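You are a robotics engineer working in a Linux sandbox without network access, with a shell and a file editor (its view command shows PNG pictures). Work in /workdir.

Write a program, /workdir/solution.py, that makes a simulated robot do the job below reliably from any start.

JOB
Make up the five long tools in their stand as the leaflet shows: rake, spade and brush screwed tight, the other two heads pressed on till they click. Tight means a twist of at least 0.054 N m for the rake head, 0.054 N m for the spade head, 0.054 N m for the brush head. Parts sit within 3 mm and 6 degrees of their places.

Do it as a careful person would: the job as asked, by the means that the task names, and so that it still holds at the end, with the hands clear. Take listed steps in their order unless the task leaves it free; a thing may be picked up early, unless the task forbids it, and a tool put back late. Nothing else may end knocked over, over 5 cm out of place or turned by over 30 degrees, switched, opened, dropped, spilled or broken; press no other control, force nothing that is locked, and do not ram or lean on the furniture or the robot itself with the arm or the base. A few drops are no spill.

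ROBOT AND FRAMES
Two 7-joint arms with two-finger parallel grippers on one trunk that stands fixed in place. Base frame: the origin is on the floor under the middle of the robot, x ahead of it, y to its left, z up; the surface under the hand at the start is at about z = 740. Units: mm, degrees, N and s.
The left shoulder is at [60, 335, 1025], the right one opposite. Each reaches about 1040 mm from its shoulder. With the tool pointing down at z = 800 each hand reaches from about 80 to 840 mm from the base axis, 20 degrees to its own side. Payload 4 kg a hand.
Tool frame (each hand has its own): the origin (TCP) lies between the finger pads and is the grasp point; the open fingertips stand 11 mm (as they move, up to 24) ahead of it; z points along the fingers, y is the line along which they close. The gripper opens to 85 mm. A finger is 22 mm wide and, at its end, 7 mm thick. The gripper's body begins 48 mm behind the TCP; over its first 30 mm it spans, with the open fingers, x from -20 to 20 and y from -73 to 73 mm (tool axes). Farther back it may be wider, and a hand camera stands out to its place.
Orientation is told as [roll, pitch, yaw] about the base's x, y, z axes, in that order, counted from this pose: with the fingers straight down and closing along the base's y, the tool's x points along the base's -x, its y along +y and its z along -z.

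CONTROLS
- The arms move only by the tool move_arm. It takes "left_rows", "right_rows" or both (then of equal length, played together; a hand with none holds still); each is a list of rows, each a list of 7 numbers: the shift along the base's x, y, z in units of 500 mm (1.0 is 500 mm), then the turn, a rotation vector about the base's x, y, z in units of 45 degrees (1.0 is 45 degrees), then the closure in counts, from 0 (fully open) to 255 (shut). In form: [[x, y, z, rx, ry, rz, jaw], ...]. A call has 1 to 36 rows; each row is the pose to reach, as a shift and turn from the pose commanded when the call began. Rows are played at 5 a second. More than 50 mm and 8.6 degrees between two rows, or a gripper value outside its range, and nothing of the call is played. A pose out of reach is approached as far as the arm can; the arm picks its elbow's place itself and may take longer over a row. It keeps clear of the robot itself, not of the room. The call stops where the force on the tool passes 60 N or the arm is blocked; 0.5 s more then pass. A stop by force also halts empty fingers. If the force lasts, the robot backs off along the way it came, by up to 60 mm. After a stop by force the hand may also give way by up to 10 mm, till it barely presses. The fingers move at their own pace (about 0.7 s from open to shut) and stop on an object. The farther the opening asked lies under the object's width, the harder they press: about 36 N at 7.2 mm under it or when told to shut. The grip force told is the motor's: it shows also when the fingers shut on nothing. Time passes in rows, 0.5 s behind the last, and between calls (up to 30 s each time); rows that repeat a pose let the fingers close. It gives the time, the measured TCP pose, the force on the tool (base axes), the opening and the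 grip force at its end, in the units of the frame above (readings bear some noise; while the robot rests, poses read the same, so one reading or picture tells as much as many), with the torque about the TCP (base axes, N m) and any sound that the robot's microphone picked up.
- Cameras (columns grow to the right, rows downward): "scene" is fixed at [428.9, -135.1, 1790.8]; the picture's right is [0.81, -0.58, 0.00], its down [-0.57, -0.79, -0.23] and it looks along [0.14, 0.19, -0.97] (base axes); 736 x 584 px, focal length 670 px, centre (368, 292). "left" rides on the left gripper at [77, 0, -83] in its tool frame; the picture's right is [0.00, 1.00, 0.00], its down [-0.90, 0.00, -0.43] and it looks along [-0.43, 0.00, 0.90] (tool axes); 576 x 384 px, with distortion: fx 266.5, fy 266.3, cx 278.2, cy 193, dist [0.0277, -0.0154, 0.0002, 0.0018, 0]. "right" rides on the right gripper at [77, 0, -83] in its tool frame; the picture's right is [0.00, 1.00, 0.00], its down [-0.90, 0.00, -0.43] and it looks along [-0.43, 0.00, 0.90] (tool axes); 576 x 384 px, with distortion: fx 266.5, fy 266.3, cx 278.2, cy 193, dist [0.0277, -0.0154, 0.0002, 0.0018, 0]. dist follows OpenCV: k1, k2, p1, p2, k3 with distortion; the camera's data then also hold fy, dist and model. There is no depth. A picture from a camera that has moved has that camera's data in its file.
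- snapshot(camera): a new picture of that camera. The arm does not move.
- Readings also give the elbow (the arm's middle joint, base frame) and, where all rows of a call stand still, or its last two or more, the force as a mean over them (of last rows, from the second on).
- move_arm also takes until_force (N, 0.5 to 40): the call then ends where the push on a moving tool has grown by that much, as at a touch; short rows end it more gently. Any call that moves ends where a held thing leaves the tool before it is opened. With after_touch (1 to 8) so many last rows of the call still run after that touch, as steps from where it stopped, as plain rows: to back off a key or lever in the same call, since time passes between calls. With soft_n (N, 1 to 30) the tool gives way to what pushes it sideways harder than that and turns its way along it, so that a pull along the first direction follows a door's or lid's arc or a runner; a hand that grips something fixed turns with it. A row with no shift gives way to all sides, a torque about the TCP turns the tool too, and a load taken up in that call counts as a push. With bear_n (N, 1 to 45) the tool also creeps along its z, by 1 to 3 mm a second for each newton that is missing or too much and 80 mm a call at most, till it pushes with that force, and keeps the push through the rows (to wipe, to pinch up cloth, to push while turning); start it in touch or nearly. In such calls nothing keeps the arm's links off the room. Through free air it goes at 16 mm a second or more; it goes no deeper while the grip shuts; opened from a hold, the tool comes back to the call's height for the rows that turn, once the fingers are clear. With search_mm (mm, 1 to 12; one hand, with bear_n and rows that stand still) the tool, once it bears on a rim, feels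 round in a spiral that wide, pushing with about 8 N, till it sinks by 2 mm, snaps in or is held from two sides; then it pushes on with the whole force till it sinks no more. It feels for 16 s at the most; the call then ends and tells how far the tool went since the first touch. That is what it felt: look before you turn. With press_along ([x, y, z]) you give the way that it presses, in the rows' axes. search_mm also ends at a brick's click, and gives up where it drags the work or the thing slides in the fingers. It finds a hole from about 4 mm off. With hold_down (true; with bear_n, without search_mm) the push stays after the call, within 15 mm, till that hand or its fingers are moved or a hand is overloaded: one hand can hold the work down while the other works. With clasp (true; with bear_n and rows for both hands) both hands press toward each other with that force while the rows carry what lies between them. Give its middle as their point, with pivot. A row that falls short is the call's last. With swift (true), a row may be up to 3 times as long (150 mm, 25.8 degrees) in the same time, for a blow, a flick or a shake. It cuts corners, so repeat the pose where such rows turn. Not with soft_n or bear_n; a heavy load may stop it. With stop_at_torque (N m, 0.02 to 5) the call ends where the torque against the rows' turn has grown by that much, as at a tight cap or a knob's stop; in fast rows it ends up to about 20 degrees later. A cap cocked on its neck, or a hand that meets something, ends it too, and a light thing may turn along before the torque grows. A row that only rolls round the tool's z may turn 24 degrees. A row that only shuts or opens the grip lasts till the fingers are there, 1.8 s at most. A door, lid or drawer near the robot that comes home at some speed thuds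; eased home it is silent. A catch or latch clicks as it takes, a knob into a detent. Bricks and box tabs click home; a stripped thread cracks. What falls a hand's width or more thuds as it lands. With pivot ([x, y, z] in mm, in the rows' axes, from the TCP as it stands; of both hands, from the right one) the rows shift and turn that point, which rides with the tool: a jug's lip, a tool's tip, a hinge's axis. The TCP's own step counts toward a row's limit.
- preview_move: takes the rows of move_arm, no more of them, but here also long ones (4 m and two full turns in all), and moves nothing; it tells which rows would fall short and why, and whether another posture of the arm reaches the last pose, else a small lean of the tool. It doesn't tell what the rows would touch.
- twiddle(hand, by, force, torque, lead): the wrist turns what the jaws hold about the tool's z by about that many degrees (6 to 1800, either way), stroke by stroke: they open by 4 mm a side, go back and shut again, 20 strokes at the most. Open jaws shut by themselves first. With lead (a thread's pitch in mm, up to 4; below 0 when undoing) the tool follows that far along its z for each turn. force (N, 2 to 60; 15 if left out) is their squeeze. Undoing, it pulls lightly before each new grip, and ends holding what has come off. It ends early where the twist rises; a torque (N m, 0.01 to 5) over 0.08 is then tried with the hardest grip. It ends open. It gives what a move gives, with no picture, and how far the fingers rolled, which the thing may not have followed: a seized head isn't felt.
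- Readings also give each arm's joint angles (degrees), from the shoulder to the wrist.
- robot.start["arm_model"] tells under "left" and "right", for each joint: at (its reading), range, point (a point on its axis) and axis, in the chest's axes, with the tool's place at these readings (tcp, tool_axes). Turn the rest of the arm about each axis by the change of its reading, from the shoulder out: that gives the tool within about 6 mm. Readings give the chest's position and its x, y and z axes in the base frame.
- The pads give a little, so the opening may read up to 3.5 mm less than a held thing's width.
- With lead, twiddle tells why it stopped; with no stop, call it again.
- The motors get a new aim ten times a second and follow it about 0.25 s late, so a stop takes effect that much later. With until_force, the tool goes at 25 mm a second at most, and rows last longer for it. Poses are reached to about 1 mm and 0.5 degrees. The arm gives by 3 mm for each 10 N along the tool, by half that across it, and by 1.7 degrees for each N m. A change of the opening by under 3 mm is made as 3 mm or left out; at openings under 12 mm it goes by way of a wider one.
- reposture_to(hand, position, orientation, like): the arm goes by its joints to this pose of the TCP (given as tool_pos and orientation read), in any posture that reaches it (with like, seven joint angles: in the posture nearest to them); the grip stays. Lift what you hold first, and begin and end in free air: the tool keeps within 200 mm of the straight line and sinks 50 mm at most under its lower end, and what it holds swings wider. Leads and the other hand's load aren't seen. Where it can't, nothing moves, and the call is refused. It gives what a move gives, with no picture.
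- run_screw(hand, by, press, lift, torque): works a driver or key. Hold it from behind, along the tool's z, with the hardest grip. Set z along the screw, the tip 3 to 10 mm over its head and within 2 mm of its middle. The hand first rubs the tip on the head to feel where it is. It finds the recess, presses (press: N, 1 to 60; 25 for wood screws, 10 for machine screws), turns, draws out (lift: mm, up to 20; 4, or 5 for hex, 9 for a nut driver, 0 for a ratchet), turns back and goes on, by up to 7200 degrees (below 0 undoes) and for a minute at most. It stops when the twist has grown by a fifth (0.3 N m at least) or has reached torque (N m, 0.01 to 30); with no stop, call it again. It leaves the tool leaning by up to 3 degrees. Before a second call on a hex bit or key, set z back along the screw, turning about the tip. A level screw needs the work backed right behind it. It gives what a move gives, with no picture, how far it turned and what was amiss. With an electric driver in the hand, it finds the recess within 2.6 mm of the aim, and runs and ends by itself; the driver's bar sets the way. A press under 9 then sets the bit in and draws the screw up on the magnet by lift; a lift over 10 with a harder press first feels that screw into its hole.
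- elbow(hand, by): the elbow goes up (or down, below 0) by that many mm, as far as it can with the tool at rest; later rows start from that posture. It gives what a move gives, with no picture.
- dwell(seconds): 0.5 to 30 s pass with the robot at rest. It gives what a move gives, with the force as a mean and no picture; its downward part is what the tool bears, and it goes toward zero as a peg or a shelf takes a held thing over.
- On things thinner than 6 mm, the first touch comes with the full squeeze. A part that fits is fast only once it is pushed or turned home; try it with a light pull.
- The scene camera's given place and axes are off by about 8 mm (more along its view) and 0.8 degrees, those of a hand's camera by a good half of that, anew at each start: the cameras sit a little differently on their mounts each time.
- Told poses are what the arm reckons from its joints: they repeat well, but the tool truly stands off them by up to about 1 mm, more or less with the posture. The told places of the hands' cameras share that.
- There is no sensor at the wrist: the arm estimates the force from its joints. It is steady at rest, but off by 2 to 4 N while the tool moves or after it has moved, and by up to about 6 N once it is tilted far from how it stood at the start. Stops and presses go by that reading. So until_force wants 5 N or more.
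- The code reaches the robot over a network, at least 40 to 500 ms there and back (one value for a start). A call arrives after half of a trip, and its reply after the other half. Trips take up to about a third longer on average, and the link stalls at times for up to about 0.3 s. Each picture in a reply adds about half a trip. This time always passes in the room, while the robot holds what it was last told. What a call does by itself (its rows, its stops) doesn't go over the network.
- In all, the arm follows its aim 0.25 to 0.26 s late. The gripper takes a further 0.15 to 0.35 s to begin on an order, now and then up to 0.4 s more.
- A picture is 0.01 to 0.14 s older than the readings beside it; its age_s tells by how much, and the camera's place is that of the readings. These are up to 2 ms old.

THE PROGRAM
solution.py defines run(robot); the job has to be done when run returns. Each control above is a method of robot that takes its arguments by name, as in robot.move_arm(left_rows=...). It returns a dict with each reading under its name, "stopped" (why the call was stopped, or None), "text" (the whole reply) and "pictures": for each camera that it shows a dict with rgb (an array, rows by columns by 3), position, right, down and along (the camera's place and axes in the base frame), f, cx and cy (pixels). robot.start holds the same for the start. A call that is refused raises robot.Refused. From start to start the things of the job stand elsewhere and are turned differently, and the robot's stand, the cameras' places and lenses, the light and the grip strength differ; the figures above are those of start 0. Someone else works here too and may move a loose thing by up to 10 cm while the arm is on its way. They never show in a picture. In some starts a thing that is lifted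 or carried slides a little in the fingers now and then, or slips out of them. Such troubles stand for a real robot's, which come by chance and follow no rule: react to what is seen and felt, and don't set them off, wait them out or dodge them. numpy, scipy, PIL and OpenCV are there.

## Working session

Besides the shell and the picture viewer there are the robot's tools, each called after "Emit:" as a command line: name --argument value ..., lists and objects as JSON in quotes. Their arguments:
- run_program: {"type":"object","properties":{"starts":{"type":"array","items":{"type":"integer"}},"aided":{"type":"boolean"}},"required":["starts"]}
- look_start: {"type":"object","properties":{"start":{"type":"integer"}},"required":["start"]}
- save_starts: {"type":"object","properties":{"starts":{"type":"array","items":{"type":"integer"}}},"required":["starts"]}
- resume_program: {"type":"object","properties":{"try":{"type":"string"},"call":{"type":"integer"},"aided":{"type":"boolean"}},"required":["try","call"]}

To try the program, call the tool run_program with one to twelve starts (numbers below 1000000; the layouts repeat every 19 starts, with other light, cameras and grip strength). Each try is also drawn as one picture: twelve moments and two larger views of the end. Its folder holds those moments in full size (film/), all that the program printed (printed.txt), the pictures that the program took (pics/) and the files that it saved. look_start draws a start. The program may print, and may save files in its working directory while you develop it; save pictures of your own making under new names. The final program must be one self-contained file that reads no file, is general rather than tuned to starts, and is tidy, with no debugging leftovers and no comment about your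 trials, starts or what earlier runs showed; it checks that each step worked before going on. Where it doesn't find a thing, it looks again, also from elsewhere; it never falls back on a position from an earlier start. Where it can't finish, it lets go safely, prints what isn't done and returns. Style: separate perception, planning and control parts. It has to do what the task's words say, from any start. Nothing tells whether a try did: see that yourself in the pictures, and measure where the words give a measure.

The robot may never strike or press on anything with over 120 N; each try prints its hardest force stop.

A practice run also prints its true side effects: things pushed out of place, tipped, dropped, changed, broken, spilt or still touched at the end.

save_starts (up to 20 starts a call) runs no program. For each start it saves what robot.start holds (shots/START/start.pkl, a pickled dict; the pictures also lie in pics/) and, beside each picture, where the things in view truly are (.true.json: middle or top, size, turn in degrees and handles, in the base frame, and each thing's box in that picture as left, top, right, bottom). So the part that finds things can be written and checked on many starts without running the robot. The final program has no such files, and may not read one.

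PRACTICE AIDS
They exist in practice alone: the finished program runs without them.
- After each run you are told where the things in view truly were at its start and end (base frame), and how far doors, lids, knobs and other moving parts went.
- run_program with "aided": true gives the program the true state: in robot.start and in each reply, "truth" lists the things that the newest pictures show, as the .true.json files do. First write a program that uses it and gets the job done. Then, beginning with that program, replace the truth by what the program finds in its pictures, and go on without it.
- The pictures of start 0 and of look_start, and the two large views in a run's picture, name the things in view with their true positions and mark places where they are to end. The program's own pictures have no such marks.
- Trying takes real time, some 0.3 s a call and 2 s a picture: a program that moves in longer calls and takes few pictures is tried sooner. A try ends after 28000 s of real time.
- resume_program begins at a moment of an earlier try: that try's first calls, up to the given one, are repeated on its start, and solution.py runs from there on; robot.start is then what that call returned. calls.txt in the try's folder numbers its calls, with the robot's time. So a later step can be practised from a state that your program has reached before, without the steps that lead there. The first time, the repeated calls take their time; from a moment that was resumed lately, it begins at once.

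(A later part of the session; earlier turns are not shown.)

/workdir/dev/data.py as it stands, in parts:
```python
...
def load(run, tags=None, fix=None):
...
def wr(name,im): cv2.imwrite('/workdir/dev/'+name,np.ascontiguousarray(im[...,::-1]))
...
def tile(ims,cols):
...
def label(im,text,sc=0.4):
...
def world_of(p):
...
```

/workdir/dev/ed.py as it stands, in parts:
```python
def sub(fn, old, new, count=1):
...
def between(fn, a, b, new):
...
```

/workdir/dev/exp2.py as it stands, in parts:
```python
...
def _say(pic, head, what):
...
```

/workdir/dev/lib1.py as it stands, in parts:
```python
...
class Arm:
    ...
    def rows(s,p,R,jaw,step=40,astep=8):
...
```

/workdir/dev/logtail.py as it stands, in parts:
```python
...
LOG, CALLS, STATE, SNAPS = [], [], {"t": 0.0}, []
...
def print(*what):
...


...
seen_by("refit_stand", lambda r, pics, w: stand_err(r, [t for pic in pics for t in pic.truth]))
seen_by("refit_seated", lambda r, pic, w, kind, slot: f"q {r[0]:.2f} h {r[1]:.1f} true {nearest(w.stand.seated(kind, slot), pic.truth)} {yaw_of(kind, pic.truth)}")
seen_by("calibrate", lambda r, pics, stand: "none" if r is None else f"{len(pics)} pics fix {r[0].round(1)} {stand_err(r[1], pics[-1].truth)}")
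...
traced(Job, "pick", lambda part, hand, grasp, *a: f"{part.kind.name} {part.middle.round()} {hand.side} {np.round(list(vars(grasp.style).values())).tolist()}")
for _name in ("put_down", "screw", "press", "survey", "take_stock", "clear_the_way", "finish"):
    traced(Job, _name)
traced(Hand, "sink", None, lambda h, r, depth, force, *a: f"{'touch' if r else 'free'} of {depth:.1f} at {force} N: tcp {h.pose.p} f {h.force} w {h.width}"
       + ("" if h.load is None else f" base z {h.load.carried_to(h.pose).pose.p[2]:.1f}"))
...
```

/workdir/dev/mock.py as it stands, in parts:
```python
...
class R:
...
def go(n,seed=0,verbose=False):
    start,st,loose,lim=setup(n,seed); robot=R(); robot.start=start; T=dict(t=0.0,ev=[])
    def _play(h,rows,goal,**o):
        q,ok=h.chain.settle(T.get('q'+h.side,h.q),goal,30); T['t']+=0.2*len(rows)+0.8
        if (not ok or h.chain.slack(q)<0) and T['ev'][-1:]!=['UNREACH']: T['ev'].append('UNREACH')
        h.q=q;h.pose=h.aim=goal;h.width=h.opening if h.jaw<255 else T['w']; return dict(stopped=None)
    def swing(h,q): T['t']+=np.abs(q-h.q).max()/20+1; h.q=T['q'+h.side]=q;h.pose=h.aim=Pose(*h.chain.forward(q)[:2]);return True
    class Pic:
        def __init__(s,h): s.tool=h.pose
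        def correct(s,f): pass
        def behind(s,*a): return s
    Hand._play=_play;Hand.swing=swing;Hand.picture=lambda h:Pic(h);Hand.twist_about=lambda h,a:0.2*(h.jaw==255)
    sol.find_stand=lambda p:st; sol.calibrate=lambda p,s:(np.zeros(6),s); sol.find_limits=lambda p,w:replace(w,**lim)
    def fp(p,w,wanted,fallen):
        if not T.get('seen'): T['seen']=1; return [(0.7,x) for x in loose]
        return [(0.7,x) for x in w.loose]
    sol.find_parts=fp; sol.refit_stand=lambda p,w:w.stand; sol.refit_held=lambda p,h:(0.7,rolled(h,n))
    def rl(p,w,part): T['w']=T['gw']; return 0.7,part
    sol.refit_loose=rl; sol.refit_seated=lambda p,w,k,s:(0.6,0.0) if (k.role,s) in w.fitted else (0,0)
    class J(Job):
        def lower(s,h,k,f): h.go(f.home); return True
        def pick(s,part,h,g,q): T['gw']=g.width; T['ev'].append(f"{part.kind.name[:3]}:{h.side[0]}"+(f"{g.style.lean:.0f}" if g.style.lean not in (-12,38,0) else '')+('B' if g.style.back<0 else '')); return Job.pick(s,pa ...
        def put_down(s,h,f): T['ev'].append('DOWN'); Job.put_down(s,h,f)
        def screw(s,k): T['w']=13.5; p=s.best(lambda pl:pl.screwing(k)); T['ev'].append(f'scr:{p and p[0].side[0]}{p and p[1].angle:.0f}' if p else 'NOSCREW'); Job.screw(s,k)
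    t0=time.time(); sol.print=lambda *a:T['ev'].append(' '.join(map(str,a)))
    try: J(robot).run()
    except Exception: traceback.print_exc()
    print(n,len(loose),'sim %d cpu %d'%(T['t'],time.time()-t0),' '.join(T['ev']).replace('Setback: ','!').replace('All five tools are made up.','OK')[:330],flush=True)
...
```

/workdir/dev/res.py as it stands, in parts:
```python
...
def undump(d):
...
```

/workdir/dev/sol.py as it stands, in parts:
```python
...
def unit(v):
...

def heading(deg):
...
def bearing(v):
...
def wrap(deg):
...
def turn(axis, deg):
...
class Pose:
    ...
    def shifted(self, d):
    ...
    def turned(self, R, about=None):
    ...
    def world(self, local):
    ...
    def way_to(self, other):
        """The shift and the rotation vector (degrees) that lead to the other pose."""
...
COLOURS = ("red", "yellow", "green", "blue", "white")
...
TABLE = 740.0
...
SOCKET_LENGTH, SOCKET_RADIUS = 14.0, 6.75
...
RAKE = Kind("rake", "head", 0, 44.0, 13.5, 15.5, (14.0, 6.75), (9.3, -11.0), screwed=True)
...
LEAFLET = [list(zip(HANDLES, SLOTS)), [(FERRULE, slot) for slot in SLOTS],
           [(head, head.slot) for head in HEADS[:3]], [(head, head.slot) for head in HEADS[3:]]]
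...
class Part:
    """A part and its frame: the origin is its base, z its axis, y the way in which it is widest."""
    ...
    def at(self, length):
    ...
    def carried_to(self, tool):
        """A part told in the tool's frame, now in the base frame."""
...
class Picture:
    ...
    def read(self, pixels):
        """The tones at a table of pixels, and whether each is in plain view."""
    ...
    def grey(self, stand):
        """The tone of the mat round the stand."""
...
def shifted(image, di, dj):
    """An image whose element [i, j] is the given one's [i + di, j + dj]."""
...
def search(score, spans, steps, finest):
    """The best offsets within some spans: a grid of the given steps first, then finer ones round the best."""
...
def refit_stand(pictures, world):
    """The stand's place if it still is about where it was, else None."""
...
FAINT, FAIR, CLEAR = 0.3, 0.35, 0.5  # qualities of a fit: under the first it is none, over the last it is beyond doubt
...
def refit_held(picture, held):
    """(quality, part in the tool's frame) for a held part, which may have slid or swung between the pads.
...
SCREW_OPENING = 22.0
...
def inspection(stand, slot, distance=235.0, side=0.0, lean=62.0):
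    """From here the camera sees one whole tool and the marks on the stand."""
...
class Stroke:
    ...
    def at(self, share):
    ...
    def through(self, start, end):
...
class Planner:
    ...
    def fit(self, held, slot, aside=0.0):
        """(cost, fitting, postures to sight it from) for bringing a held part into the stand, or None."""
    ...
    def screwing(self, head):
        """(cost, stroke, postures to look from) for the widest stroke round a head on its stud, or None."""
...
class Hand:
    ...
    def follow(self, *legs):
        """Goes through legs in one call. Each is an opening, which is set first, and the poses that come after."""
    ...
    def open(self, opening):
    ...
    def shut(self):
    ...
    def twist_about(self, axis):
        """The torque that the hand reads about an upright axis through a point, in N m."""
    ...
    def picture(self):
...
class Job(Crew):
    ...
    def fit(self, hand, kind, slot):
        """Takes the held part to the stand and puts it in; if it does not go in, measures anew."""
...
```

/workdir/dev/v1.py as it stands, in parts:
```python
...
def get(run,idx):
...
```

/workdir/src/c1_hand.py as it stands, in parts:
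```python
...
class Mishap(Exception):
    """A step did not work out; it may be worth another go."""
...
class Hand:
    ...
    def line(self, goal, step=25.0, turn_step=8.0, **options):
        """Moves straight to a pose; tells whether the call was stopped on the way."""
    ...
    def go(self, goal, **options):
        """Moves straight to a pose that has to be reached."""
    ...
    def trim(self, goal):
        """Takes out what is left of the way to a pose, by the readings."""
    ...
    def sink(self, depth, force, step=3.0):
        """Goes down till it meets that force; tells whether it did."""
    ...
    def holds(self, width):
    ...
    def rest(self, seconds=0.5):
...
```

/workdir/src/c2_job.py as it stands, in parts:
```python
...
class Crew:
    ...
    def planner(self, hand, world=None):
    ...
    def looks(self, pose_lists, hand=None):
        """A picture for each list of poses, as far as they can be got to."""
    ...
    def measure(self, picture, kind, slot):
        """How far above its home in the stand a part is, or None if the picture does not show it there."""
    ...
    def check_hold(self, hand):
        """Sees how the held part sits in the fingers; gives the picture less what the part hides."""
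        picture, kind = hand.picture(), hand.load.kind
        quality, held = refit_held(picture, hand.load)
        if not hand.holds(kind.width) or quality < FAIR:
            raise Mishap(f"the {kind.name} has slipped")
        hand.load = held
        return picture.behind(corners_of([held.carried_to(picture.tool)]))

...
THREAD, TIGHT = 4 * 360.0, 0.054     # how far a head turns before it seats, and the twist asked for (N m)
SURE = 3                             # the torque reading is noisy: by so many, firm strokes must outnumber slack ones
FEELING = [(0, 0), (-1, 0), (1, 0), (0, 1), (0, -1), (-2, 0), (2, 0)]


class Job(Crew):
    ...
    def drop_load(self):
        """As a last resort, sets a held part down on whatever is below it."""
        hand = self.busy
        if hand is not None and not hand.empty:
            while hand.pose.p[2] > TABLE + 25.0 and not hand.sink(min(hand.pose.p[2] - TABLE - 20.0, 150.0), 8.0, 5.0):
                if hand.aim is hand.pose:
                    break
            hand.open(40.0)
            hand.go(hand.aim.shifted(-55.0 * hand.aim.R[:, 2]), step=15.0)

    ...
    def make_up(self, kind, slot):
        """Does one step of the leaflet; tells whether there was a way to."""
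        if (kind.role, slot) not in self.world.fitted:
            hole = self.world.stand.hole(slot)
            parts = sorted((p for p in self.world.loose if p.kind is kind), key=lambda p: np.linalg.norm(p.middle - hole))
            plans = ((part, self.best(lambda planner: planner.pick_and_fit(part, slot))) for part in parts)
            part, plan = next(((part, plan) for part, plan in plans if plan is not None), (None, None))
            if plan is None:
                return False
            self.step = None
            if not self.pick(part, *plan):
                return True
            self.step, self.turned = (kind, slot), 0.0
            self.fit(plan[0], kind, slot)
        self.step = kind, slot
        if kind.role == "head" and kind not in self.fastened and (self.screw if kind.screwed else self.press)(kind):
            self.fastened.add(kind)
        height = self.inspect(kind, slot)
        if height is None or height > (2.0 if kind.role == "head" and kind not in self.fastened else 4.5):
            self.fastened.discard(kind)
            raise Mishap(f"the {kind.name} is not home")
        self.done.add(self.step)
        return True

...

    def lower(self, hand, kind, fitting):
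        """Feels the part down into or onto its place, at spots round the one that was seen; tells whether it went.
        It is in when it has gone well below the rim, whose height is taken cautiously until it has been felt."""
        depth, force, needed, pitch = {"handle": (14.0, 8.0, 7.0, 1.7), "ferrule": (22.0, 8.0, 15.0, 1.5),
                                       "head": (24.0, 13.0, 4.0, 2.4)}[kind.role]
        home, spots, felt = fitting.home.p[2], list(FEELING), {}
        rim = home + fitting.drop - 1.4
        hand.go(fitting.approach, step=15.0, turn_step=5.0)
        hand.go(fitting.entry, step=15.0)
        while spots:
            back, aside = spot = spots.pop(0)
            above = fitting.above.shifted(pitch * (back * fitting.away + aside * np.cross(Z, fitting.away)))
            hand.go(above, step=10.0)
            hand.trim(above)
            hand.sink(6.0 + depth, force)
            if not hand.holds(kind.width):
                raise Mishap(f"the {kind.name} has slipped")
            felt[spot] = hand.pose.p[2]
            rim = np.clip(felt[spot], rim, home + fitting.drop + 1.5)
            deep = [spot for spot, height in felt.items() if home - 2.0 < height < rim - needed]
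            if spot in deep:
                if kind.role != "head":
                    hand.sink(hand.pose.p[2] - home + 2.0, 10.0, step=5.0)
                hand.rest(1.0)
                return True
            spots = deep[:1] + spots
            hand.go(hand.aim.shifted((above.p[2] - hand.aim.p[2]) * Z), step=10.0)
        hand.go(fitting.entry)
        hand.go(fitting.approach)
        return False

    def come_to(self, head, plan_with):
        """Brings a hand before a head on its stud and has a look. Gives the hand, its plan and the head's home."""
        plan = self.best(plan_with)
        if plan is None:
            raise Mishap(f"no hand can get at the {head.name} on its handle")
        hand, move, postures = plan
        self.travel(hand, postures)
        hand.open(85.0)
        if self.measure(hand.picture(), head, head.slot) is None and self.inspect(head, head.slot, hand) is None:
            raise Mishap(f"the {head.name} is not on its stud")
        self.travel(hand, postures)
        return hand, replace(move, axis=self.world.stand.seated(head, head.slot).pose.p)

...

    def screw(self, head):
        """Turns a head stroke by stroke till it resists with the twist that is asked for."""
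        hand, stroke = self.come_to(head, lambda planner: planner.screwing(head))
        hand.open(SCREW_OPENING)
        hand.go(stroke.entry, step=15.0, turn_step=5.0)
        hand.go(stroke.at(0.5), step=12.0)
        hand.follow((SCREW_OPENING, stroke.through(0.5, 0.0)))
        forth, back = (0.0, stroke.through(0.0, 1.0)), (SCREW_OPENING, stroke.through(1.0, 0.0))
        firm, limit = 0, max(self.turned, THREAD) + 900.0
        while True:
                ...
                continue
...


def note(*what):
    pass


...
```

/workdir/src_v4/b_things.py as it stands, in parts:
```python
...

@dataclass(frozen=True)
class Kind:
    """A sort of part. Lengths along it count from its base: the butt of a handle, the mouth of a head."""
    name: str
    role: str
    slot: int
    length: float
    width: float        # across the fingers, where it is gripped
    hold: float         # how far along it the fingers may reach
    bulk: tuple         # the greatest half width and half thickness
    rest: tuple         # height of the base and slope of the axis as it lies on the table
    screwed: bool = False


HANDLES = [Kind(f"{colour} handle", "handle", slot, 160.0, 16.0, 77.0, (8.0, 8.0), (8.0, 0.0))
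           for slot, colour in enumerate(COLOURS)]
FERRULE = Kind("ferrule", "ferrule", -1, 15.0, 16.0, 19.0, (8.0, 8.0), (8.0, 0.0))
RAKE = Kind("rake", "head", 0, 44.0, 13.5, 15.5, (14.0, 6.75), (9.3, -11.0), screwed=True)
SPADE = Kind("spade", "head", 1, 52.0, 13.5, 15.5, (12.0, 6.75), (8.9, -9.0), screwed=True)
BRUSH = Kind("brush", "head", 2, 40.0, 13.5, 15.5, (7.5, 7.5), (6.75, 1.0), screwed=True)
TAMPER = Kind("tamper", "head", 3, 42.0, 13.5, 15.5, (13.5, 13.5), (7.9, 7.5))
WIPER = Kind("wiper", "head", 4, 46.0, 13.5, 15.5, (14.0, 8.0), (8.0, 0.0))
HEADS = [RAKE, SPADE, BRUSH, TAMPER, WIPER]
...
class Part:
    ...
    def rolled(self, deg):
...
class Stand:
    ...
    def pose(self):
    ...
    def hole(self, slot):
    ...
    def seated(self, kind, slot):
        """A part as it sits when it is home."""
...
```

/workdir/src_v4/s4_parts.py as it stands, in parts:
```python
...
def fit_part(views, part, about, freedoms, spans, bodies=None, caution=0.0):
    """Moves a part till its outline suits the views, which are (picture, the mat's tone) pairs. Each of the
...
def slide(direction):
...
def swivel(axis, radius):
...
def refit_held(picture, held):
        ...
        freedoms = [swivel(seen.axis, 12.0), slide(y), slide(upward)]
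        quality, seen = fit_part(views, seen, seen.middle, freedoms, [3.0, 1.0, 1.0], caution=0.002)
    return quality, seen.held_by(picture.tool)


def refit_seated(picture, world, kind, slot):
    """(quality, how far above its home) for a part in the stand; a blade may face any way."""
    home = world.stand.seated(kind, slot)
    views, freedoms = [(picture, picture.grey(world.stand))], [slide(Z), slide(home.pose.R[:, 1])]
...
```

```bash
cd /workdir; cp -r src src_v5; cd src; PYTHONPATH=../dev python - <<'E'
from ed import *
sub('b_things.py','''    screwed: bool = False

''','''    screwed: bool = False

    @property
    def bladed(self):
        """Whether it is wider than thick, so that it matters how it faces."""
        return self.bulk[0] > self.bulk[1]

''')
s=open('s4_parts.py').read()
i=s.index('def refit_seated')
s=s[:i]+'''@dataclass(frozen=True)
class Seat:
    """How a part sits in the stand: how far above its home, and how far anticlockwise from its proper facing."""
    height: float
    facing: float

    @staticmethod
    def mean(seats):
        doubled = sum(heading(2 * seat.facing) for seat in seats)
        return Seat(np.mean([seat.height for seat in seats]), bearing(doubled) / 2)


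def refit_seated(picture, world, kind, slot):
    """(quality, seat) for a part in the stand. A blade may face any way; of two that look alike, the nearer counts."""
    home, views = world.stand.seated(kind, slot), [(picture, picture.grey(world.stand))]
    freedoms = [slide(Z), slide(unit(np.cross(Z, home.middle - picture.eye.p)))] + [swivel(Z, 12.0)] * kind.bladed
    fits = []
    for facing in range(-80, 100, 20) if kind.bladed else [0]:
        quality, part = fit_part(views, home.rolled(facing), home.pose.p, freedoms, [9.0, 2.0, 2.0][:len(freedoms)], caution=0.004)
        fits.append((quality, Seat(part.pose.p[2] - home.pose.p[2], wrap(2 * (bearing(part.pose.R[:, 0]) - world.stand.inward)) / 2)))
    return max(fits, key=lambda fit: fit[0] - 0.001 * abs(fit[1].facing))
'''
open('s4_parts.py','w').write(s)
E
cd ../dev; python build.py; cat > t56.py <<'E'
from v1 import *
for run in sys.argv[1:]:
    L=pickle.load(open(f'/workdir/runs/{run}/log.pkl','rb'))
    idx=[i for i,e in enumerate(L) if e['tag']=='_truth'][:45]
    out=''
    for k,p in enumerate(get(run,idx)):
        w=world_of(p); kind=[k for k in HEADS if k.name==p.e['task'][0]][0]
        w.stand=refit_stand([p],w) or w.stand
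        g=lambda n:[t for t in p.truth if t['name'].startswith(n)]
        tr=(round(wrap(2*(g(kind.name)[0]['yaw']-w.stand.yaw))/2),g(kind.name)[0]['centre'][2]-kind.length/2-900) if g(kind.name) else None
        az=wrap(bearing(w.stand.hole(kind.slot)-p.eye.p)-w.stand.inward)
        t0=time.time(); q,s=refit_seated(p,w,kind,kind.slot)
        if abs(az)<5: out+=f'\n{run[:3]} {kind.name} true {tr} '
        out+=f'| az {az:.0f} q {q:.2f} h {s.height:.1f} f {s.facing:.1f} '
    print(out, round(time.time()-t0,2))
E
python t56.py 033_start53 034_start53 035_start53 036_start53 037_start53 | cut -c1-200
```

```text
2215 linesTraceback (most recent call last):
  File "/workdir/dev/t56.py", line 15, in <module>
    print(out, round(time.time()-t0,2))
                                 ^^
NameError: name 't0' is not defined
```

```bash
cd /workdir/dev; for r in 031_start33 032_start53 033_start53 034_start53 035_start53 036_start53 037_start53; do echo $r $(grep -c YAW ../runs/$r/trace.txt); done; sed -i 's/^    out=.. *$/    out="";t0=0/' t56.py; python t56.py 034_start53 035_start53 036_start53 037_start53 | cut -c1-200
```

```text
031_start33 0
032_start53 0
033_start53 0
034_start53 0
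035_start53 36
036_start53 25
037_start53 32
 1798172509.39

035 rake true (6, 3.0) | az 0 q 0.51 h 3.1 f 1.8 | az 39 q 0.60 h 3.6 f 4.3 | az -40 q 0.53 h 2.6 f 7.6 
035 rake true (9, 3.0) | az -1 q 0.52 h 2.6 f 12.3 | az 39 q 0.65 h 3.1 f 8.4 | az -40 q 0.54 h 2.8 f 11.1 
035 rake true (5, 0.0) | az -1 q 0.52 h -0.8 f 8.3 | az 40 q 0.64 h 0.1 f 3.8 | az -40 q 0.54 h -0.4 f 6.3 
035 spade true (2, 3.0) | az -0 q 0.42 h 2.7 f 8.5 | az 40 q 0.61 h 2.7 f 1.3 | az -40 q 0.46 h 2.9 f 2.2 
035 spade true (-8, 3.0) | az -1 q 0.55 h 3.1 f -16.1 | az 40 q 0.58 h 3.2 f -8.9 | az -41 q 0.42 h 3.1 f -3.9 
035 spade true (11, 3.0) | az -0 q 0.52 h 2.9 f 14.8 | az 40 q 0.59 h 3.4 f 8.5 | az -40 q 0.52 h 2.8 f 11.9 
035 spade true (-13, 0.0) | az -0 q 0.55 h 0.1 f -15.7 | az 40 q 0.59 h -0.1 f -12.6 | az -40 q 0.41 h -0.0 f -9.7 
035 wiper true (6, 4.0) | az -0 q 0.65 h 4.5 f 5.5 | az 39 q 0.67 h 4.4 f 8.4 | az -40 q 0.62 h 4.0 f 4.6 
035 wiper true (25, 6.0) | az -0 q 0.64 h 5.8 f 21.9 | az 39 q 0.69 h 5.6 f 23.3 | az -40 q 0.62 h 5.6 f 26.7 
035 wiper true (18, 6.0) | az -0 q 0.63 h 6.4 f 6.7 | az 39 q 0.68 h 5.9 f 18.1 | az -40 q 0.62 h 5.8 f 19.6 
035 wiper true (18, 0.0) | az -0 q 0.65 h -0.4 f 17.9 | az 39 q 0.68 h -0.5 f 18.9 | az -40 q 0.62 h -0.7 f 20.0 
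035 wiper true (3, 0.0) | az 0 q 0.65 h -0.1 f 3.5 | az 39 q 0.66 h -0.1 f 4.0 | az -40 q 0.61 h -0.4 f 2.7  0.15

036 rake true (70, -177.0) | az -0 q 0.43 h -1.2 f 81.6 | az 39 q 0.31 h -5.1 f -52.5 | az -40 q 0.21 h -7.4 f 8.8 
036 rake true (70, -177.0) | az -0 q 0.44 h 0.0 f -87.8 | az 39 q 0.31 h -5.0 f -52.2 | az -40 q 0.21 h -7.0 f 9.5 
036 rake true (70, -177.0) | az -0 q 0.43 h 0.2 f -88.2 | az 39 q 0.30 h -5.0 f -52.7 | az -41 q 0.22 h -6.7 f 6.6 
036 rake true (70, -177.0) | az -0 q 0.43 h -0.1 f -88.5 | az 39 q 0.31 h -5.4 f -51.4 | az -40 q 0.22 h -6.7 f 3.5 
036 rake true (70, -177.0) | az -0 q 0.42 h -2.3 f 86.3 | az 40 q 0.31 h -5.4 f -51.9 | az -40 q 0.21 h -6.7 f 6.6 
036 rake true (70, -177.0) | az -0 q 0.34 h -0.1 f -13.1 | az 39 q 0.30 h -5.0 f -53.3 | az -40 q 0.22 h -6.9 f 4.2 
036 rake true (70, -177.0) | az 0 q 0.42 h -0.0 f -88.1 | az 39 q 0.31 h -5.2 f -52.1 | az -41 q 0.21 h -6.6 f 9.6  0.29

037 rake true (61, -177.0) | az -0 q 0.35 h -0.7 f -13.0 | az 39 q 0.31 h -5.2 f -51.3 | az -40 q 0.21 h -6.5 f 13.2 
037 rake true (61, -177.0) | az -0 q 0.34 h 0.1 f -13.5 | az 40 q 0.30 h -5.4 f -51.4 | az -40 q 0.21 h -7.0 f 5.8 
037 rake true (61, -177.0) | az -0 q 0.34 h -0.5 f -12.8 | az 39 q 0.31 h -5.3 f -52.9 | az -40 q 0.21 h -6.5 f 9.8 
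037 rake true (61, -177.0) | az -0 q 0.44 h 0.2 f -88.1 | az 40 q 0.30 h -5.0 f -52.4 | az -41 q 0.21 h -6.4 f 3.3 
037 rake true (61, -177.0) | az -0 q 0.43 h -0.2 f -88.0 | az 39 q 0.30 h -5.2 f -52.5 | az -40 q 0.22 h -6.8 f 7.9 
037 rake true (61, -177.0) | az -0 q 0.43 h -0.3 f -85.6 | az 39 q 0.31 h -4.6 f -52.5 | az -41 q 0.23 h -6.3 f -2.1 
037 rake true (61, -177.0) | az -0 q 0.35 h -0.7 f -13.1 | az 39 q 0.30 h -5.5 f -51.6 | az -40 q 0.21 h -6.8 f 5.4 
037 rake true (61, -177.0) | az -1 q 0.43 h 0.3 f -87.4 | az 40 q 0.30 h -5.6 f -51.3 | az -40 q 0.22 h -7.4 f 10.6  0.28
```

```bash
cd /workdir/src; PYTHONPATH=../dev python - <<'E'
from ed import *
between('c2_job.py','    def measure(self, picture, kind, slot):','    # ---- taking and putting down','''    def measure(self, picture, kind, slot):
        """How a part sits in the stand, or None if the picture does not show it there."""
        stand = refit_stand([picture], self.world)
        if stand is None:
            return None
        self.world.stand = stand
        quality, seat = refit_seated(picture, self.world, kind, slot)
        return seat if quality > FAINT and -3.0 < seat.height < 8.0 else None

    def inspect(self, kind, slot, hand=None):
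        """Looks at a part's place in the stand, from further sides if need be; gives what `measure` gives.
        A blade has to show from two sides, which together tell how it faces."""
        seats = []
        for sides in ((40.0, 32.0), (-40.0, -32.0), (20.0, 8.0), (-20.0, -8.0)) if kind.bladed else ((0.0,), (25.0, -25.0)):
            poses = [inspection(self.world.stand, slot, distance, side, lean)
                     for side in sides for distance in (235.0, 270.0) for lean in (62.0, 54.0, 70.0)]
            seats += filter(None, [self.measure(picture, kind, slot) for picture in self.looks([poses], hand)])
            if len(seats) > kind.bladed:
                self.world.fitted.add((kind.role, slot))
                return Seat.mean(seats)
        self.world.fitted.discard((kind.role, slot))
        return None

''')
between('c1_hand.py','    def sink(self, depth','    def open(self','''    def sink(self, depth, force, step=3.0):
        """Goes down by that much at most, or till it meets that force, and stays there without pressing on."""
        goal = self.aim.shifted(-depth * Z)
        if not self.line(goal, step=step, until_force=force) and self.pose.p[2] > goal.p[2] + 2.0:
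            self.aim = goal
            self.line(goal.shifted((self.pose.p[2] - goal.p[2]) * Z))

''')
E
grep -n "sink(" *.py
```

```text
c1_hand.py:87:    def sink(self, depth, force, step=3.0):
c2_job.py:305:            while hand.pose.p[2] > TABLE + 25.0 and not hand.sink(min(hand.pose.p[2] - TABLE - 20.0, 150.0), 8.0, 5.0):
c2_job.py:419:            hand.sink(6.0 + depth, force)
c2_job.py:427:                    hand.sink(hand.pose.p[2] - home + 2.0, 10.0, step=5.0)
c2_job.py:458:                hand.sink(15.0 + 1.3 * force, force, step=3.0)
```

```bash
cd /workdir/dev; python - <<'E'
from v1 import *
np.set_printoptions(precision=1,suppress=True,linewidth=200)
P=get('039_start53',range(2,31))
ims=[]
for p in P:
    held=undump(p.e['load']); t=[t for t in p.truth if t['name'].startswith('rake')]
    q,h=refit_held(p,held)
    part=held.carried_to(p.tool); x,y,z=p.tool.R.T
    up=np.cross(y,unit(part.middle-p.eye.p))
    q2,s=max((fit_part([(p,None)],Part(RAKE,part.pose.turned(turn(y,a),part.at(8.0))),part.at(8.0),[slide(y),slide(up),swivel(y,30.0)],[1.0,3.0,4.0],caution=0.003) for a in (-40,-20,0,20,40)),key=lambda f:f[0])
    print(p.index,'tilt',t and t[0]['tilt'],'q %.2f'%q,h.pose.p-held.pose.p,'| q %.2f'%q2,'slope %.0f'%(90-s.slope),s.pose.p-part.pose.p)
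    if p.index in (3,4,10,13,14,20): ims.append(label(cv2.resize(p.rgb[40:330,140:420].copy(),None,fx=1.4,fy=1.4),p.index))
wr('a.png',tile(ims,3))
E
```

```text
2 tilt 38 q 0.66 [-0.8 -0.  -0.5] | q 0.69 slope 37 [-0.2  0.1 -0.4]
3 tilt 0 q 0.71 [0.4 0.3 0.3] | q 0.72 slope 2 [ 0.6 -0.4  0.8]
4 tilt 1 q 0.71 [0.5 0.2 0.3] | q 0.73 slope 2 [ 0.5 -0.3  0.8]
5 tilt 3 q 0.72 [0.4 0.1 0.3] | q 0.73 slope 5 [ 1.1 -0.3  1.1]
6 tilt 3 q 0.71 [0.3 0.3 0.2] | q 0.74 slope 4 [ 0.8 -0.5  1. ]
7 tilt 3 q 0.72 [0.4 0.2 0.2] | q 0.74 slope 4 [ 0.9 -0.4  1.2]
8 tilt 5 q 0.70 [0.6 0.1 0.4] | q 0.72 slope 7 [ 1.3 -0.4  1.4]
9 tilt 4 q 0.71 [0.6 0.4 0.3] | q 0.71 slope 6 [ 1.2 -0.7  1.4]
10 tilt 4 q 0.70 [0.2 0.  0.1] | q 0.73 slope 5 [ 1.  -0.2  1.1]
11 tilt 9 q 0.66 [ 0.3 -0.2  0.2] | q 0.71 slope 11 [ 2.2 -0.3  2. ]
12 tilt 9 q 0.67 [ 0.4 -0.   0.2] | q 0.71 slope 10 [ 2.1 -0.4  2.1]
13 tilt 9 q 0.67 [ 0.3 -0.1  0.2] | q 0.71 slope 11 [ 2.1 -0.4  2. ]
14 tilt 41 q 0.41 [3.5 0.2 2.1] | q 0.62 slope 43 [ 6.2 -1.8  5. ]
15 tilt 41 q 0.41 [-4.6  1.  -2.7] | q 0.60 slope 43 [ 6.4 -1.4  5.3]
16 tilt 41 q 0.42 [-5.2  1.1 -3. ] | q 0.61 slope 43 [ 6.3 -1.7  5.2]
17 tilt 45 q 0.40 [3.7 0.1 2.2] | q 0.61 slope 46 [ 6.6 -1.4  5.4]
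18 tilt 45 q 0.41 [-5.9  0.4 -3.5] | q 0.59 slope 39 [ 4.9 -1.   1.7]
19 tilt 45 q 0.42 [-5.6 -0.  -3.3] | q 0.62 slope 46 [ 6.6 -1.6  5.5]
20 tilt 45 q 0.39 [-5.7  2.2 -3.3] | q 0.62 slope 45 [ 6.5 -1.8  5.3]
21 tilt 45 q 0.41 [3.6 0.  2.1] | q 0.62 slope 46 [ 6.6 -1.9  5.6]
22 tilt 45 q 0.40 [3.3 0.6 1.9] | q 0.61 slope 46 [ 6.6 -1.7  5.5]
23 tilt 44 q 0.40 [3.8 0.3 2.2] | q 0.61 slope 46 [ 6.6 -1.8  5.6]
24 tilt 44 q 0.41 [4.4 0.6 2.6] | q 0.60 slope 45 [ 6.7 -1.7  5.9]
25 tilt 44 q 0.40 [-4.7  2.  -2.7] | q 0.60 slope 45 [ 6.7 -1.7  5.8]
26 tilt 44 q 0.40 [-4.8  1.3 -2.8] | q 0.63 slope 45 [ 6.7 -1.5  5.8]
27 tilt 44 q 0.40 [-1.1  2.  -0.6] | q 0.54 slope 41 [ 5.7 -1.2  3.7]
28 tilt 44 q 0.40 [-4.2  1.9 -2.5] | q 0.60 slope 46 [ 6.8 -1.5  6. ]
29 tilt 44 q 0.41 [-4.8  1.1 -2.8] | q 0.59 slope 43 [ 5.8 -1.4  3.9]
30 tilt 44 q 0.41 [-4.3  2.2 -2.5] | q 0.60 slope 46 [ 6.7 -1.8  5.9]
```

View /workdir/dev/a.png

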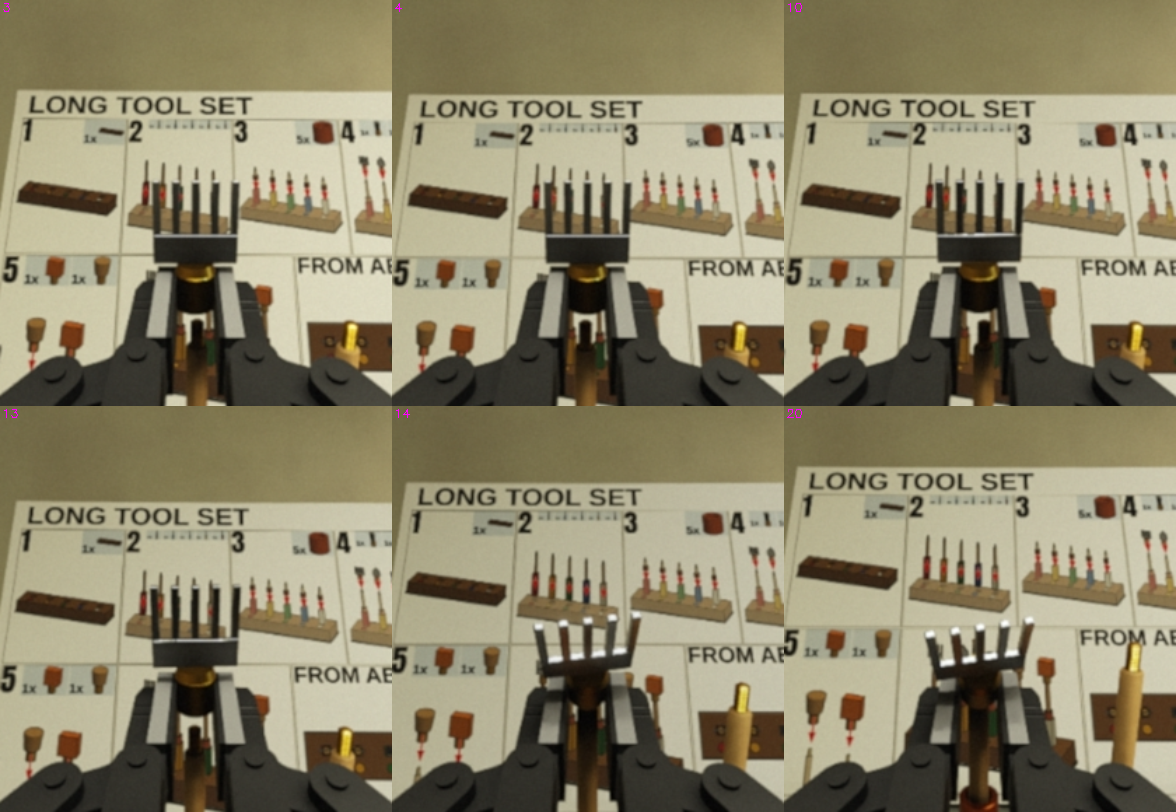

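```bash
cd /workdir/dev; cat > t57.py <<'E'
from v1 import *
np.set_printoptions(precision=1,suppress=True,linewidth=200)
cases=pickle.load(open('headcases.pkl','rb')); rows={}
for run,i in cases:
    a,b,*c=get(run,[i,i+1,i+2]); name=a.e['task'][0]
    g=lambda p,n:[t for t in p.truth if t['name'].startswith(n)]
    if not g(b,name): continue
    h1=undump(b.e['load']); q,h=refit_held(b,h1); part=h.carried_to(b.tool); x,y,z=b.tool.R.T
    up=np.cross(y,unit(part.middle-b.eye.p)); t0=time.time()
    q2,s=max((fit_part([(b,None)],Part(part.kind,part.pose.turned(turn(y,a),part.at(8.0))),part.at(8.0),[slide(y),slide(up),swivel(y,30.0)],[1.0,3.0,4.0],caution=0.003) for a in (-40,-20,0,20,40)),key=lambda f:f[0])
    tilt=part.pose.way_to(s.pose)[1]@y
    txt=f"{tilt:.0f}({q2-q:+.2f})"
    if part.kind.bladed and c[0].e['tag']=='come_to' and g(c[0],name):
        q3,r=fit_part([(b,None)],part,part.middle,[swivel(part.axis,12.0),slide(y),slide(up)],[3.0,1.0,1.0],caution=0.002)
        txt+=f" roll {part.pose.way_to(r.pose)[1]@part.axis:.0f}/{wrap(2*(g(c[0],name)[0]['yaw']-g(c[0],'tool')[0]['yaw']))/2:.0f};"
    rows.setdefault(name,[]).append(txt)
for n,r in rows.items(): print(n,' '.join(r))
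print(time.time()-t0)
E
python t57.py
```

```text
rake -0(+0.01) roll -4/-2; -3(+0.01) roll 5/7; -1(+0.00) roll -6/-12; -1(+0.01) roll -4/-5; -6(+0.03) roll -11/-1; 1(-0.00) roll -1/0; -1(+0.00) roll 3/9; -3(+0.01) roll -9/3; -1(+0.00) roll -2/-3; 2(+0.02) roll 0/8; -13(+0.02) roll 5/3; -4(+0.01) roll 3/1; -7(+0.00) roll 11/4; -2(+0.03) roll 4/-1;
spade -0(-0.01) roll -4/-35; 9(+0.02) roll 0/17; 8(+0.06) roll -0/-8; 5(+0.00) roll -3/-8; 7(+0.08) roll -3/-14; 3(+0.02) roll -1/-2; 8(+0.01) roll 0/-3; 7(+0.01) roll -0/-4; 5(+0.00) roll -4/2; 4(+0.03) roll -1/1; 5(+0.01) roll 2/0; 6(+0.01) 10(+0.02) roll -2/7; 8(-0.02) roll 9/4;
brush 5(+0.01) 6(+0.05) 4(+0.02) 6(+0.04) 5(+0.03) 5(+0.03) 5(+0.01) 4(+0.02) 4(+0.02) 5(+0.01) 5(+0.03) 5(+0.02) 6(+0.03) 5(+0.02)
tamper 0(-0.00) 1(+0.02) -3(+0.00) 4(+0.04) 1(+0.02) 9(+0.01) -1(+0.01) -2(+0.00) 1(+0.02) -3(+0.02) 1(+0.02) -2(+0.01) 3(+0.02) 3(+0.03)
wiper 3(+0.01) roll -1/0; 0(+0.00) roll 2/0; 0(-0.00) roll -1/0; 1(+0.01) roll -0/1; 0(-0.00) roll -2/0; 1(+0.00) roll -0/-11; 1(+0.01) roll -1/1; 1(+0.01) roll -2/0; 1(+0.01) roll -1/-1; -0(+0.00) roll -2/8; 1(+0.01) roll 2/0; 2(+0.01) roll -2/-1; 1(+0.00) roll -0/0; 1(+0.00) roll -3/-5;
0.06923937797546387
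```

```bash
cd /workdir/dev; python - <<'E'
import glob,re,collections
cnt=collections.defaultdict(collections.Counter)
for run in sorted(glob.glob('/workdir/runs/02[89]_*')+glob.glob('/workdir/runs/030_*')):
    cur=None
    for l in open(run+'/trace.txt'):
        m=re.search(r'\] (fit|make_up|screw|press|take_stock) (.*)',l)
        if m:
            if cur and n: cnt[cur][n]+=1
            cur=None
            if m.group(1)=='fit': cur='handle' if 'handle' in l else 'ferrule' if 'ferrule' in l else 'head'; n=0
        elif cur and 'sink ->' in l and 'at 10.0 N' not in l: n+=1
print({k:sorted(v.items()) for k,v in cnt.items()})
E
```

```text
{'handle': [(1, 98), (2, 1), (3, 4)], 'ferrule': [(1, 95)], 'head': [(1, 76), (2, 13)]}
```

```bash
cd /workdir/src; PYTHONPATH=../dev python - <<'E'
from ed import *
between('c1_hand.py','    def sink(self, depth','    def open(self','''    def sink(self, depth, force, step=3.0):
        """Goes down by that much at most, or till it meets that force, and stays there without pressing on."""
        goal = self.aim.shifted(-depth * Z)
        if not self.line(goal, step=step, until_force=force) and self.pose.p[2] > goal.p[2] + 2.0:
            self.aim = goal
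            self.line(goal.shifted((self.pose.p[2] - goal.p[2]) * Z))

''')
between('c2_job.py','            while hand.pose.p[2] > TABLE + 25.0','            hand.open(40.0)','''            for _ in range(4):
                depth = np.clip(hand.pose.p[2] - TABLE - 20.0, 0.0, 150.0)
                floor = hand.pose.p[2] - depth
                hand.sink(depth, 8.0, 5.0)
                if depth < 150.0 or hand.pose.p[2] > floor + 3.0:
                    break
''')
sub('s4_parts.py','''        quality, seen = fit_part(views, seen, seen.middle, freedoms, [3.0, 1.0, 1.0], caution=0.002)
''','''        quality, seen = fit_part(views, seen, seen.middle, freedoms, [3.0, 1.0, 1.0], caution=0.002)
    if part.kind.role == "head":    # a push off its middle tips it between the pads
        pivot, freedoms = part.at(SOCKET_LENGTH / 2), [slide(y), slide(upward), swivel(y, 30.0)]
        rivals = [fit_part(views, Part(part.kind, part.pose.turned(turn(y, angle), pivot)), pivot, freedoms, [1.0, 3.0, 4.0])
                  for angle in (-50.0, -30.0, 30.0, 50.0)]
        quality, seen = max([(quality, seen)] + [(score - 0.1, rival) for score, rival in rivals], key=lambda fit: fit[0])
''')
sub('c2_job.py','''        hand.load = held
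        return picture.behind''','''        hand.load, before = held, hand.load
        if held.axis @ before.axis < np.cos(np.radians(20.0)):
            raise Mishap(f"the {kind.name} has tipped in the fingers")
        return picture.behind''')
between('c2_job.py','    def lower(self, hand, kind, fitting):','    def come_to(','''    def lower(self, hand, kind, fitting):
        """Feels the part down into or onto its place, at spots round the one that was seen; tells whether it went.
        It is in when it has gone well below the rim, whose height is taken cautiously until it has been felt."""
        feel, home, spots, felt = FEELS[kind.role], fitting.home.p[2], list(SPOTS), {}
        rim = home + fitting.drop - 1.4
        hand.go(fitting.approach, step=15.0, turn_step=5.0)
        hand.go(fitting.entry, step=15.0)
        while spots:
            back, aside = feel.pitch * np.array(spot := spots.pop(0))
            above = fitting.above.shifted((back - feel.lead) * fitting.away + aside * np.cross(Z, fitting.away))
            hand.go(above, step=10.0)
            hand.trim(above)
            hand.sink(6.0 + feel.depth, feel.force)
            if not hand.holds(kind.width):
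                raise Mishap(f"the {kind.name} has slipped")
            if hand.pose.p[2] > rim - feel.needed:
                felt[spot] = hand.pose.p[2]
                rim = np.clip(felt[spot], rim, home + fitting.drop + 1.5)
                spots = [spot for spot, height in felt.items() if height < rim - feel.needed][:1] + spots
            elif self.push_home(hand, kind, home):
                return True
            hand.go(hand.aim.shifted((above.p[2] - hand.aim.p[2]) * Z), step=10.0)
        hand.go(fitting.entry)
        hand.go(fitting.approach)
        return False

    def push_home(self, hand, kind, home):
        """Pushes a part that has gone in as far as it goes. Tells whether all is well: a head that tips or goes
        on past its home is beside its stud."""
        if kind.role != "head":
            hand.sink(hand.pose.p[2] - home + 2.0, 10.0, step=5.0)
            hand.rest(1.0)
            return True
        hand.sink(16.0, 13.0)
        self.check_hold(hand)
        return hand.pose.p[2] > home - 2.5

    # ---- making heads fast

''')
sub('c2_job.py','''FEELING = [(0, 0), (-1, 0), (1, 0), (0, 1), (0, -1), (-2, 0), (2, 0)]
''','''SQUARE = 2.5                         # a blade that faces no more than this off the row of tools is left as it is
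SPOTS = [(0, 0), (-1, 0), (1, 0), (0, 1), (0, -1), (-2, 0), (2, 0)]     # where to feel for a hole: back and aside


@dataclass(frozen=True)
class Feel:
    """How a sort of part is felt into its place."""
    depth: float        # how far below the rim the hand aims
    force: float
    needed: float       # how far below the rim the part has to come
    pitch: float        # of the spots
    lead: float = 0.0   # how far beyond the place the hand aims, as it draws back a little on its way down


FEELS = {"handle": Feel(14.0, 8.0, 7.0, 1.7), "ferrule": Feel(22.0, 8.0, 15.0, 1.5), "head": Feel(12.0, 6.0, 4.0, 2.4, 0.9)}
''')
between('c2_job.py','''        if kind.role == "head" and kind not in self.fastened and (self.screw''','''        self.done.add(self.step)''','''        loose = kind.role == "head" and kind not in self.fastened
        if loose:
            if kind.bladed and not self.turned:
                self.square_up(kind)
            loose = not (self.screw if kind.screwed else self.press)(kind)
        seat = self.inspect(kind, slot)
        if seat is None or seat.height > (2.0 if loose else 4.5):
            self.fastened.discard(kind)
            raise Mishap(f"the {kind.name} is not home")
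''')
E
grep -n "fastened" c2_job.py
```

```text
257:        self.step, self.done, self.fastened, self.turned, self.upset = None, set(), set(), 0.0, False
387:        loose = kind.role == "head" and kind not in self.fastened
394:            self.fastened.discard(kind)
```

```bash
cd /workdir/src; PYTHONPATH=../dev python - <<'E'
from ed import *
between('c2_job.py','''        loose = kind.role == "head" and kind not in self.fastened''','''            self.fastened.discard(kind)''','''        if kind.role == "head" and kind not in self.fastened:
            if kind.bladed and not self.turned[kind]:
                self.square_up(kind)
            if (self.screw if kind.screwed else self.press)(kind):
                self.fastened.add(kind)
        seat = self.inspect(kind, slot)
        if seat is None or seat.height > (2.0 if kind.role == "head" and kind not in self.fastened else 4.5):
''')
sub('c2_job.py','self.step, self.done, self.fastened, self.turned, self.upset = None, set(), set(), 0.0, False','self.step, self.done, self.fastened, self.turned, self.upset = None, set(), set(), {}, False')
sub('c2_job.py','self.step, self.turned = (kind, slot), 0.0','self.step, self.turned[kind] = (kind, slot), 0.0')
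sub('c2_job.py','not self.turned[kind]:','not self.turned.get(kind):')
between('c2_job.py','    def screw(self, head):','def note(','''    def reach_round(self, head):
        """Brings the open fingers round the socket of a head on its stud. Gives the hand and its widest stroke."""
        hand, stroke = self.come_to(head, lambda planner: planner.screwing(head))
        hand.open(SCREW_OPENING)
        hand.go(stroke.entry, step=15.0, turn_step=5.0)
        hand.go(stroke.at(0.5), step=12.0)
        return hand, stroke

    def square_up(self, head):
        """Makes a blade that is still loose on its stud face as in the leaflet; a screwed one ends as it began."""
        for _ in range(4):
            seat = self.inspect(head, head.slot)
            if seat is None:
                raise Mishap(f"the {head.name} is not on its stud")
            if abs(seat.facing) < SQUARE:
                return
            hand, stroke = self.reach_round(head)
            share = np.clip(seat.facing / stroke.angle, -1.0, 1.0) / 2
            hand.follow((SCREW_OPENING, stroke.through(0.5, 0.5 - share)))
            hand.shut()
            if hand.holds(head.width):
                hand.go(hand.aim.shifted(4.0 * Z), step=2.0)
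                hand.follow((0.0, [pose.shifted(4.0 * Z) for pose in stroke.through(0.5 - share, 0.5 + share)]))
                hand.sink(18.0, 13.0)
            hand.open(SCREW_OPENING)
            hand.go(stroke.at(0.5), turn_step=5.0)
            hand.go(stroke.entry, step=15.0)

    def screw(self, head):
        """Turns a head stroke by stroke till it resists with the twist that is asked for."""
        hand, stroke = self.reach_round(head)
        hand.follow((SCREW_OPENING, stroke.through(0.5, 0.0)))
        forth, back = (0.0, stroke.through(0.0, 1.0)), (SCREW_OPENING, stroke.through(1.0, 0.0))
        firm, limit = 0, max(self.turned.get(head, 0.0), THREAD) + 900.0
        while True:
            turned = self.turned[head] = self.turned.get(head, 0.0) + stroke.angle
            if turned <= THREAD and turned % 360 > stroke.angle:
                hand.follow(forth, back)
                continue
            hand.follow(forth)
            gripped, twist = hand.holds(head.width), hand.twist_about(stroke.axis)
            hand.open(SCREW_OPENING)
            twist -= hand.twist_about(stroke.axis)
            note("twist", head.name, turned, round(twist, 3), gripped)
            firm = firm + 1 if twist > TIGHT and turned > THREAD else max(firm - 1, 0)
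            if firm == SURE or not gripped or turned > limit:
                break
            hand.follow(back)
        hand.follow((SCREW_OPENING, stroke.through(1.0, 0.5)))
        hand.go(stroke.entry, step=15.0)
        if firm < SURE:
            raise Mishap(f"the {head.name} did not get tight")
        return True


''')
E
cd ../dev; python - <<'E'
s=open('logtail.py').read()
s=s.replace('f"q {r[0]:.2f} h {r[1]:.1f} true','f"q {r[0]:.2f} h {r[1].height:.1f} f {r[1].facing:.1f} true')
s=s.replace('''f"{'touch' if r else 'free'} of {depth:.1f} at {force} N: tcp {h.pose.p} f''','''f"of {depth:.1f} at {force} N: tcp {h.pose.p.round(1)} f''')
s=s.replace('("put_down", "screw",','("put_down", "square_up", "reach_round", "screw",')
open('logtail.py','w').write(s)
s=open('mock.py').read()
s=s.replace("(0.6,0.0) if (k.role,s) in w.fitted else (0,0)","(0.6,Seat(0.0,T.pop('f',0.0))) if (k.role,s) in w.fitted else (0,Seat(0,0))")
open('mock.py','w').write(s)
open('exp4.py','w').write('''def _say(hand, what):
    head = [k for k in HEADS if k.name == STATE["task"][0]][0]
    pic = hand.picture()
    g = lambda n: [t for t in pic.truth if t["name"].startswith(n)]
    note("YAW", what, [(t["centre"][2] - head.length / 2, t["tilt"], t["yaw"]) for t in g(head.name)], "handle", [(t["yaw"], t["centre"][2]) for t in g(COLOURS[head.slot])], "hand", round(bearing(hand.pose.R[:, 1]), 1), hand.pose.p[2].round(1), hand.force)
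def _after(name):
    f = getattr(Hand, name)
    def g(self, *a, **k):
        r = f(self, *a, **k)
        if sys._getframe(1).f_code.co_name == "square_up": _say(self, name)
        return r
    setattr(Hand, name, g)
for _n in ("shut", "go", "follow", "sink", "open"): _after(_n)
_inspect0 = Job.inspect
_OFF = dict(rake=[12.0, 0.0], spade=[-12.0, 0.0], wiper=[10.0])
def _inspect(self, kind, slot, hand=None):
    seat = _inspect0(self, kind, slot, hand)
    if seat and sys._getframe(1).f_code.co_name == "square_up" and _OFF[kind.name]:
        seat = Seat(seat.height, seat.facing - _OFF[kind.name].pop(0))
    return seat
Job.inspect = _inspect
LEAFLET[2:] = [LEAFLET[2][:2], LEAFLET[3][1:]]
''')
E
python build.py; python mock.py 0 0; python mkres.py 030_start53:rake 030_start33:rake 030_start93:rake; python build.py logtail exp4 res
```

```text
2280 lines
0 15 sim 1231 cpu 15 red:l yel:l gre:l blu:l whi:l fer:l fer:l fer:l fer:l fer:l rak:r scr:l80 spa:r scr:r55 bru:r scr:r55 tam:r wip:r OK
030_start53 rake call 370 refused before 0 370 571.4 s dwell 571.4
030_start33 rake call 373 refused before 2 373 619.5 s dwell 619.5
030_start93 rake call 384 refused before 4 384 706.4 s dwell 706.4
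2478 lines
```

Emit:
resume_program --try "030_start53" --call 370 --aided true

```text
start 53: the program ran to its end; ended at 2215 s after 1029 calls; force stops 0; side effects: none; picture: runs/040_start53/film.png
truly, at the start (base frame, mm): tool stand middle [721.0, 13.0, 761.0], turned -103.0 degrees; red tool handle middle [546.0, -40.0, 748.0], turned -96.0 degrees; ferrule middle [610.0, 239.0, 747.0], turned -44.0 degrees; yellow tool handle middle [540.0, 101.0, 748.0], turned -102.0 degrees; ferrule middle [644.0, 273.0, 747.0], turned 1.0 degrees; green tool handle middle [602.0, -170.0, 748.0], turned -95.0 degrees; ferrule middle [488.0, 193.0, 747.0], turned 171.0 degrees; blue tool handle middle [528.0, 34.0, 748.0], turned -88.0 degrees; ferrule middle [663.0, 225.0, 747.0], turned -54.0 degrees; white tool handle middle [545.0, 0.0, 748.0], turned -90.0 degrees; ferrule middle [735.0, 259.0, 747.0], turned 143.0 degrees; rake head middle [790.0, -322.0, 745.0], turned 4.0 degrees; spade head middle [472.0, -171.0, 745.0], turned 148.0 degrees; brush head middle [715.0, -313.0, 747.0], turned -163.0 degrees; tamper head middle [544.0, -251.0, 751.0], turned -105.0 degrees; wiper head middle [627.0, -332.0, 748.0], turned 114.0 degrees
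truly, at the end (base frame, mm): tool stand middle [721.0, 13.0, 761.0], turned -103.0 degrees; red tool handle middle [754.0, 118.0, 830.0], turned -103.0 degrees; ferrule middle [728.0, 12.0, 837.0], turned -73.0 degrees; yellow tool handle middle [741.0, 65.0, 830.0], turned -106.0 degrees; ferrule middle [716.0, -42.0, 837.0], turned -43.0 degrees; green tool handle middle [728.0, 12.0, 830.0], turned -103.0 degrees; ferrule middle [703.0, -96.0, 837.0], turned 162.0 degrees; blue tool handle middle [715.0, -42.0, 830.0], turned -103.0 degrees; ferrule middle [754.0, 119.0, 837.0], turned -66.0 degrees; white tool handle middle [702.0, -96.0, 830.0], turned -104.0 degrees; ferrule middle [742.0, 65.0, 837.0], turned 98.0 degrees; spade head middle [741.0, 65.0, 926.0], turned 77.0 degrees; brush head middle [715.0, -313.0, 747.0], turned -163.0 degrees; tamper head middle [542.0, -251.0, 752.0], turned -159.0 degrees; wiper head middle [703.0, -96.0, 923.0], turned 78.0 degrees
1758 Setback: the wiper did not go in.
2215 All five tools are made up.
2215 end, cpu 23, 131 pictures
```

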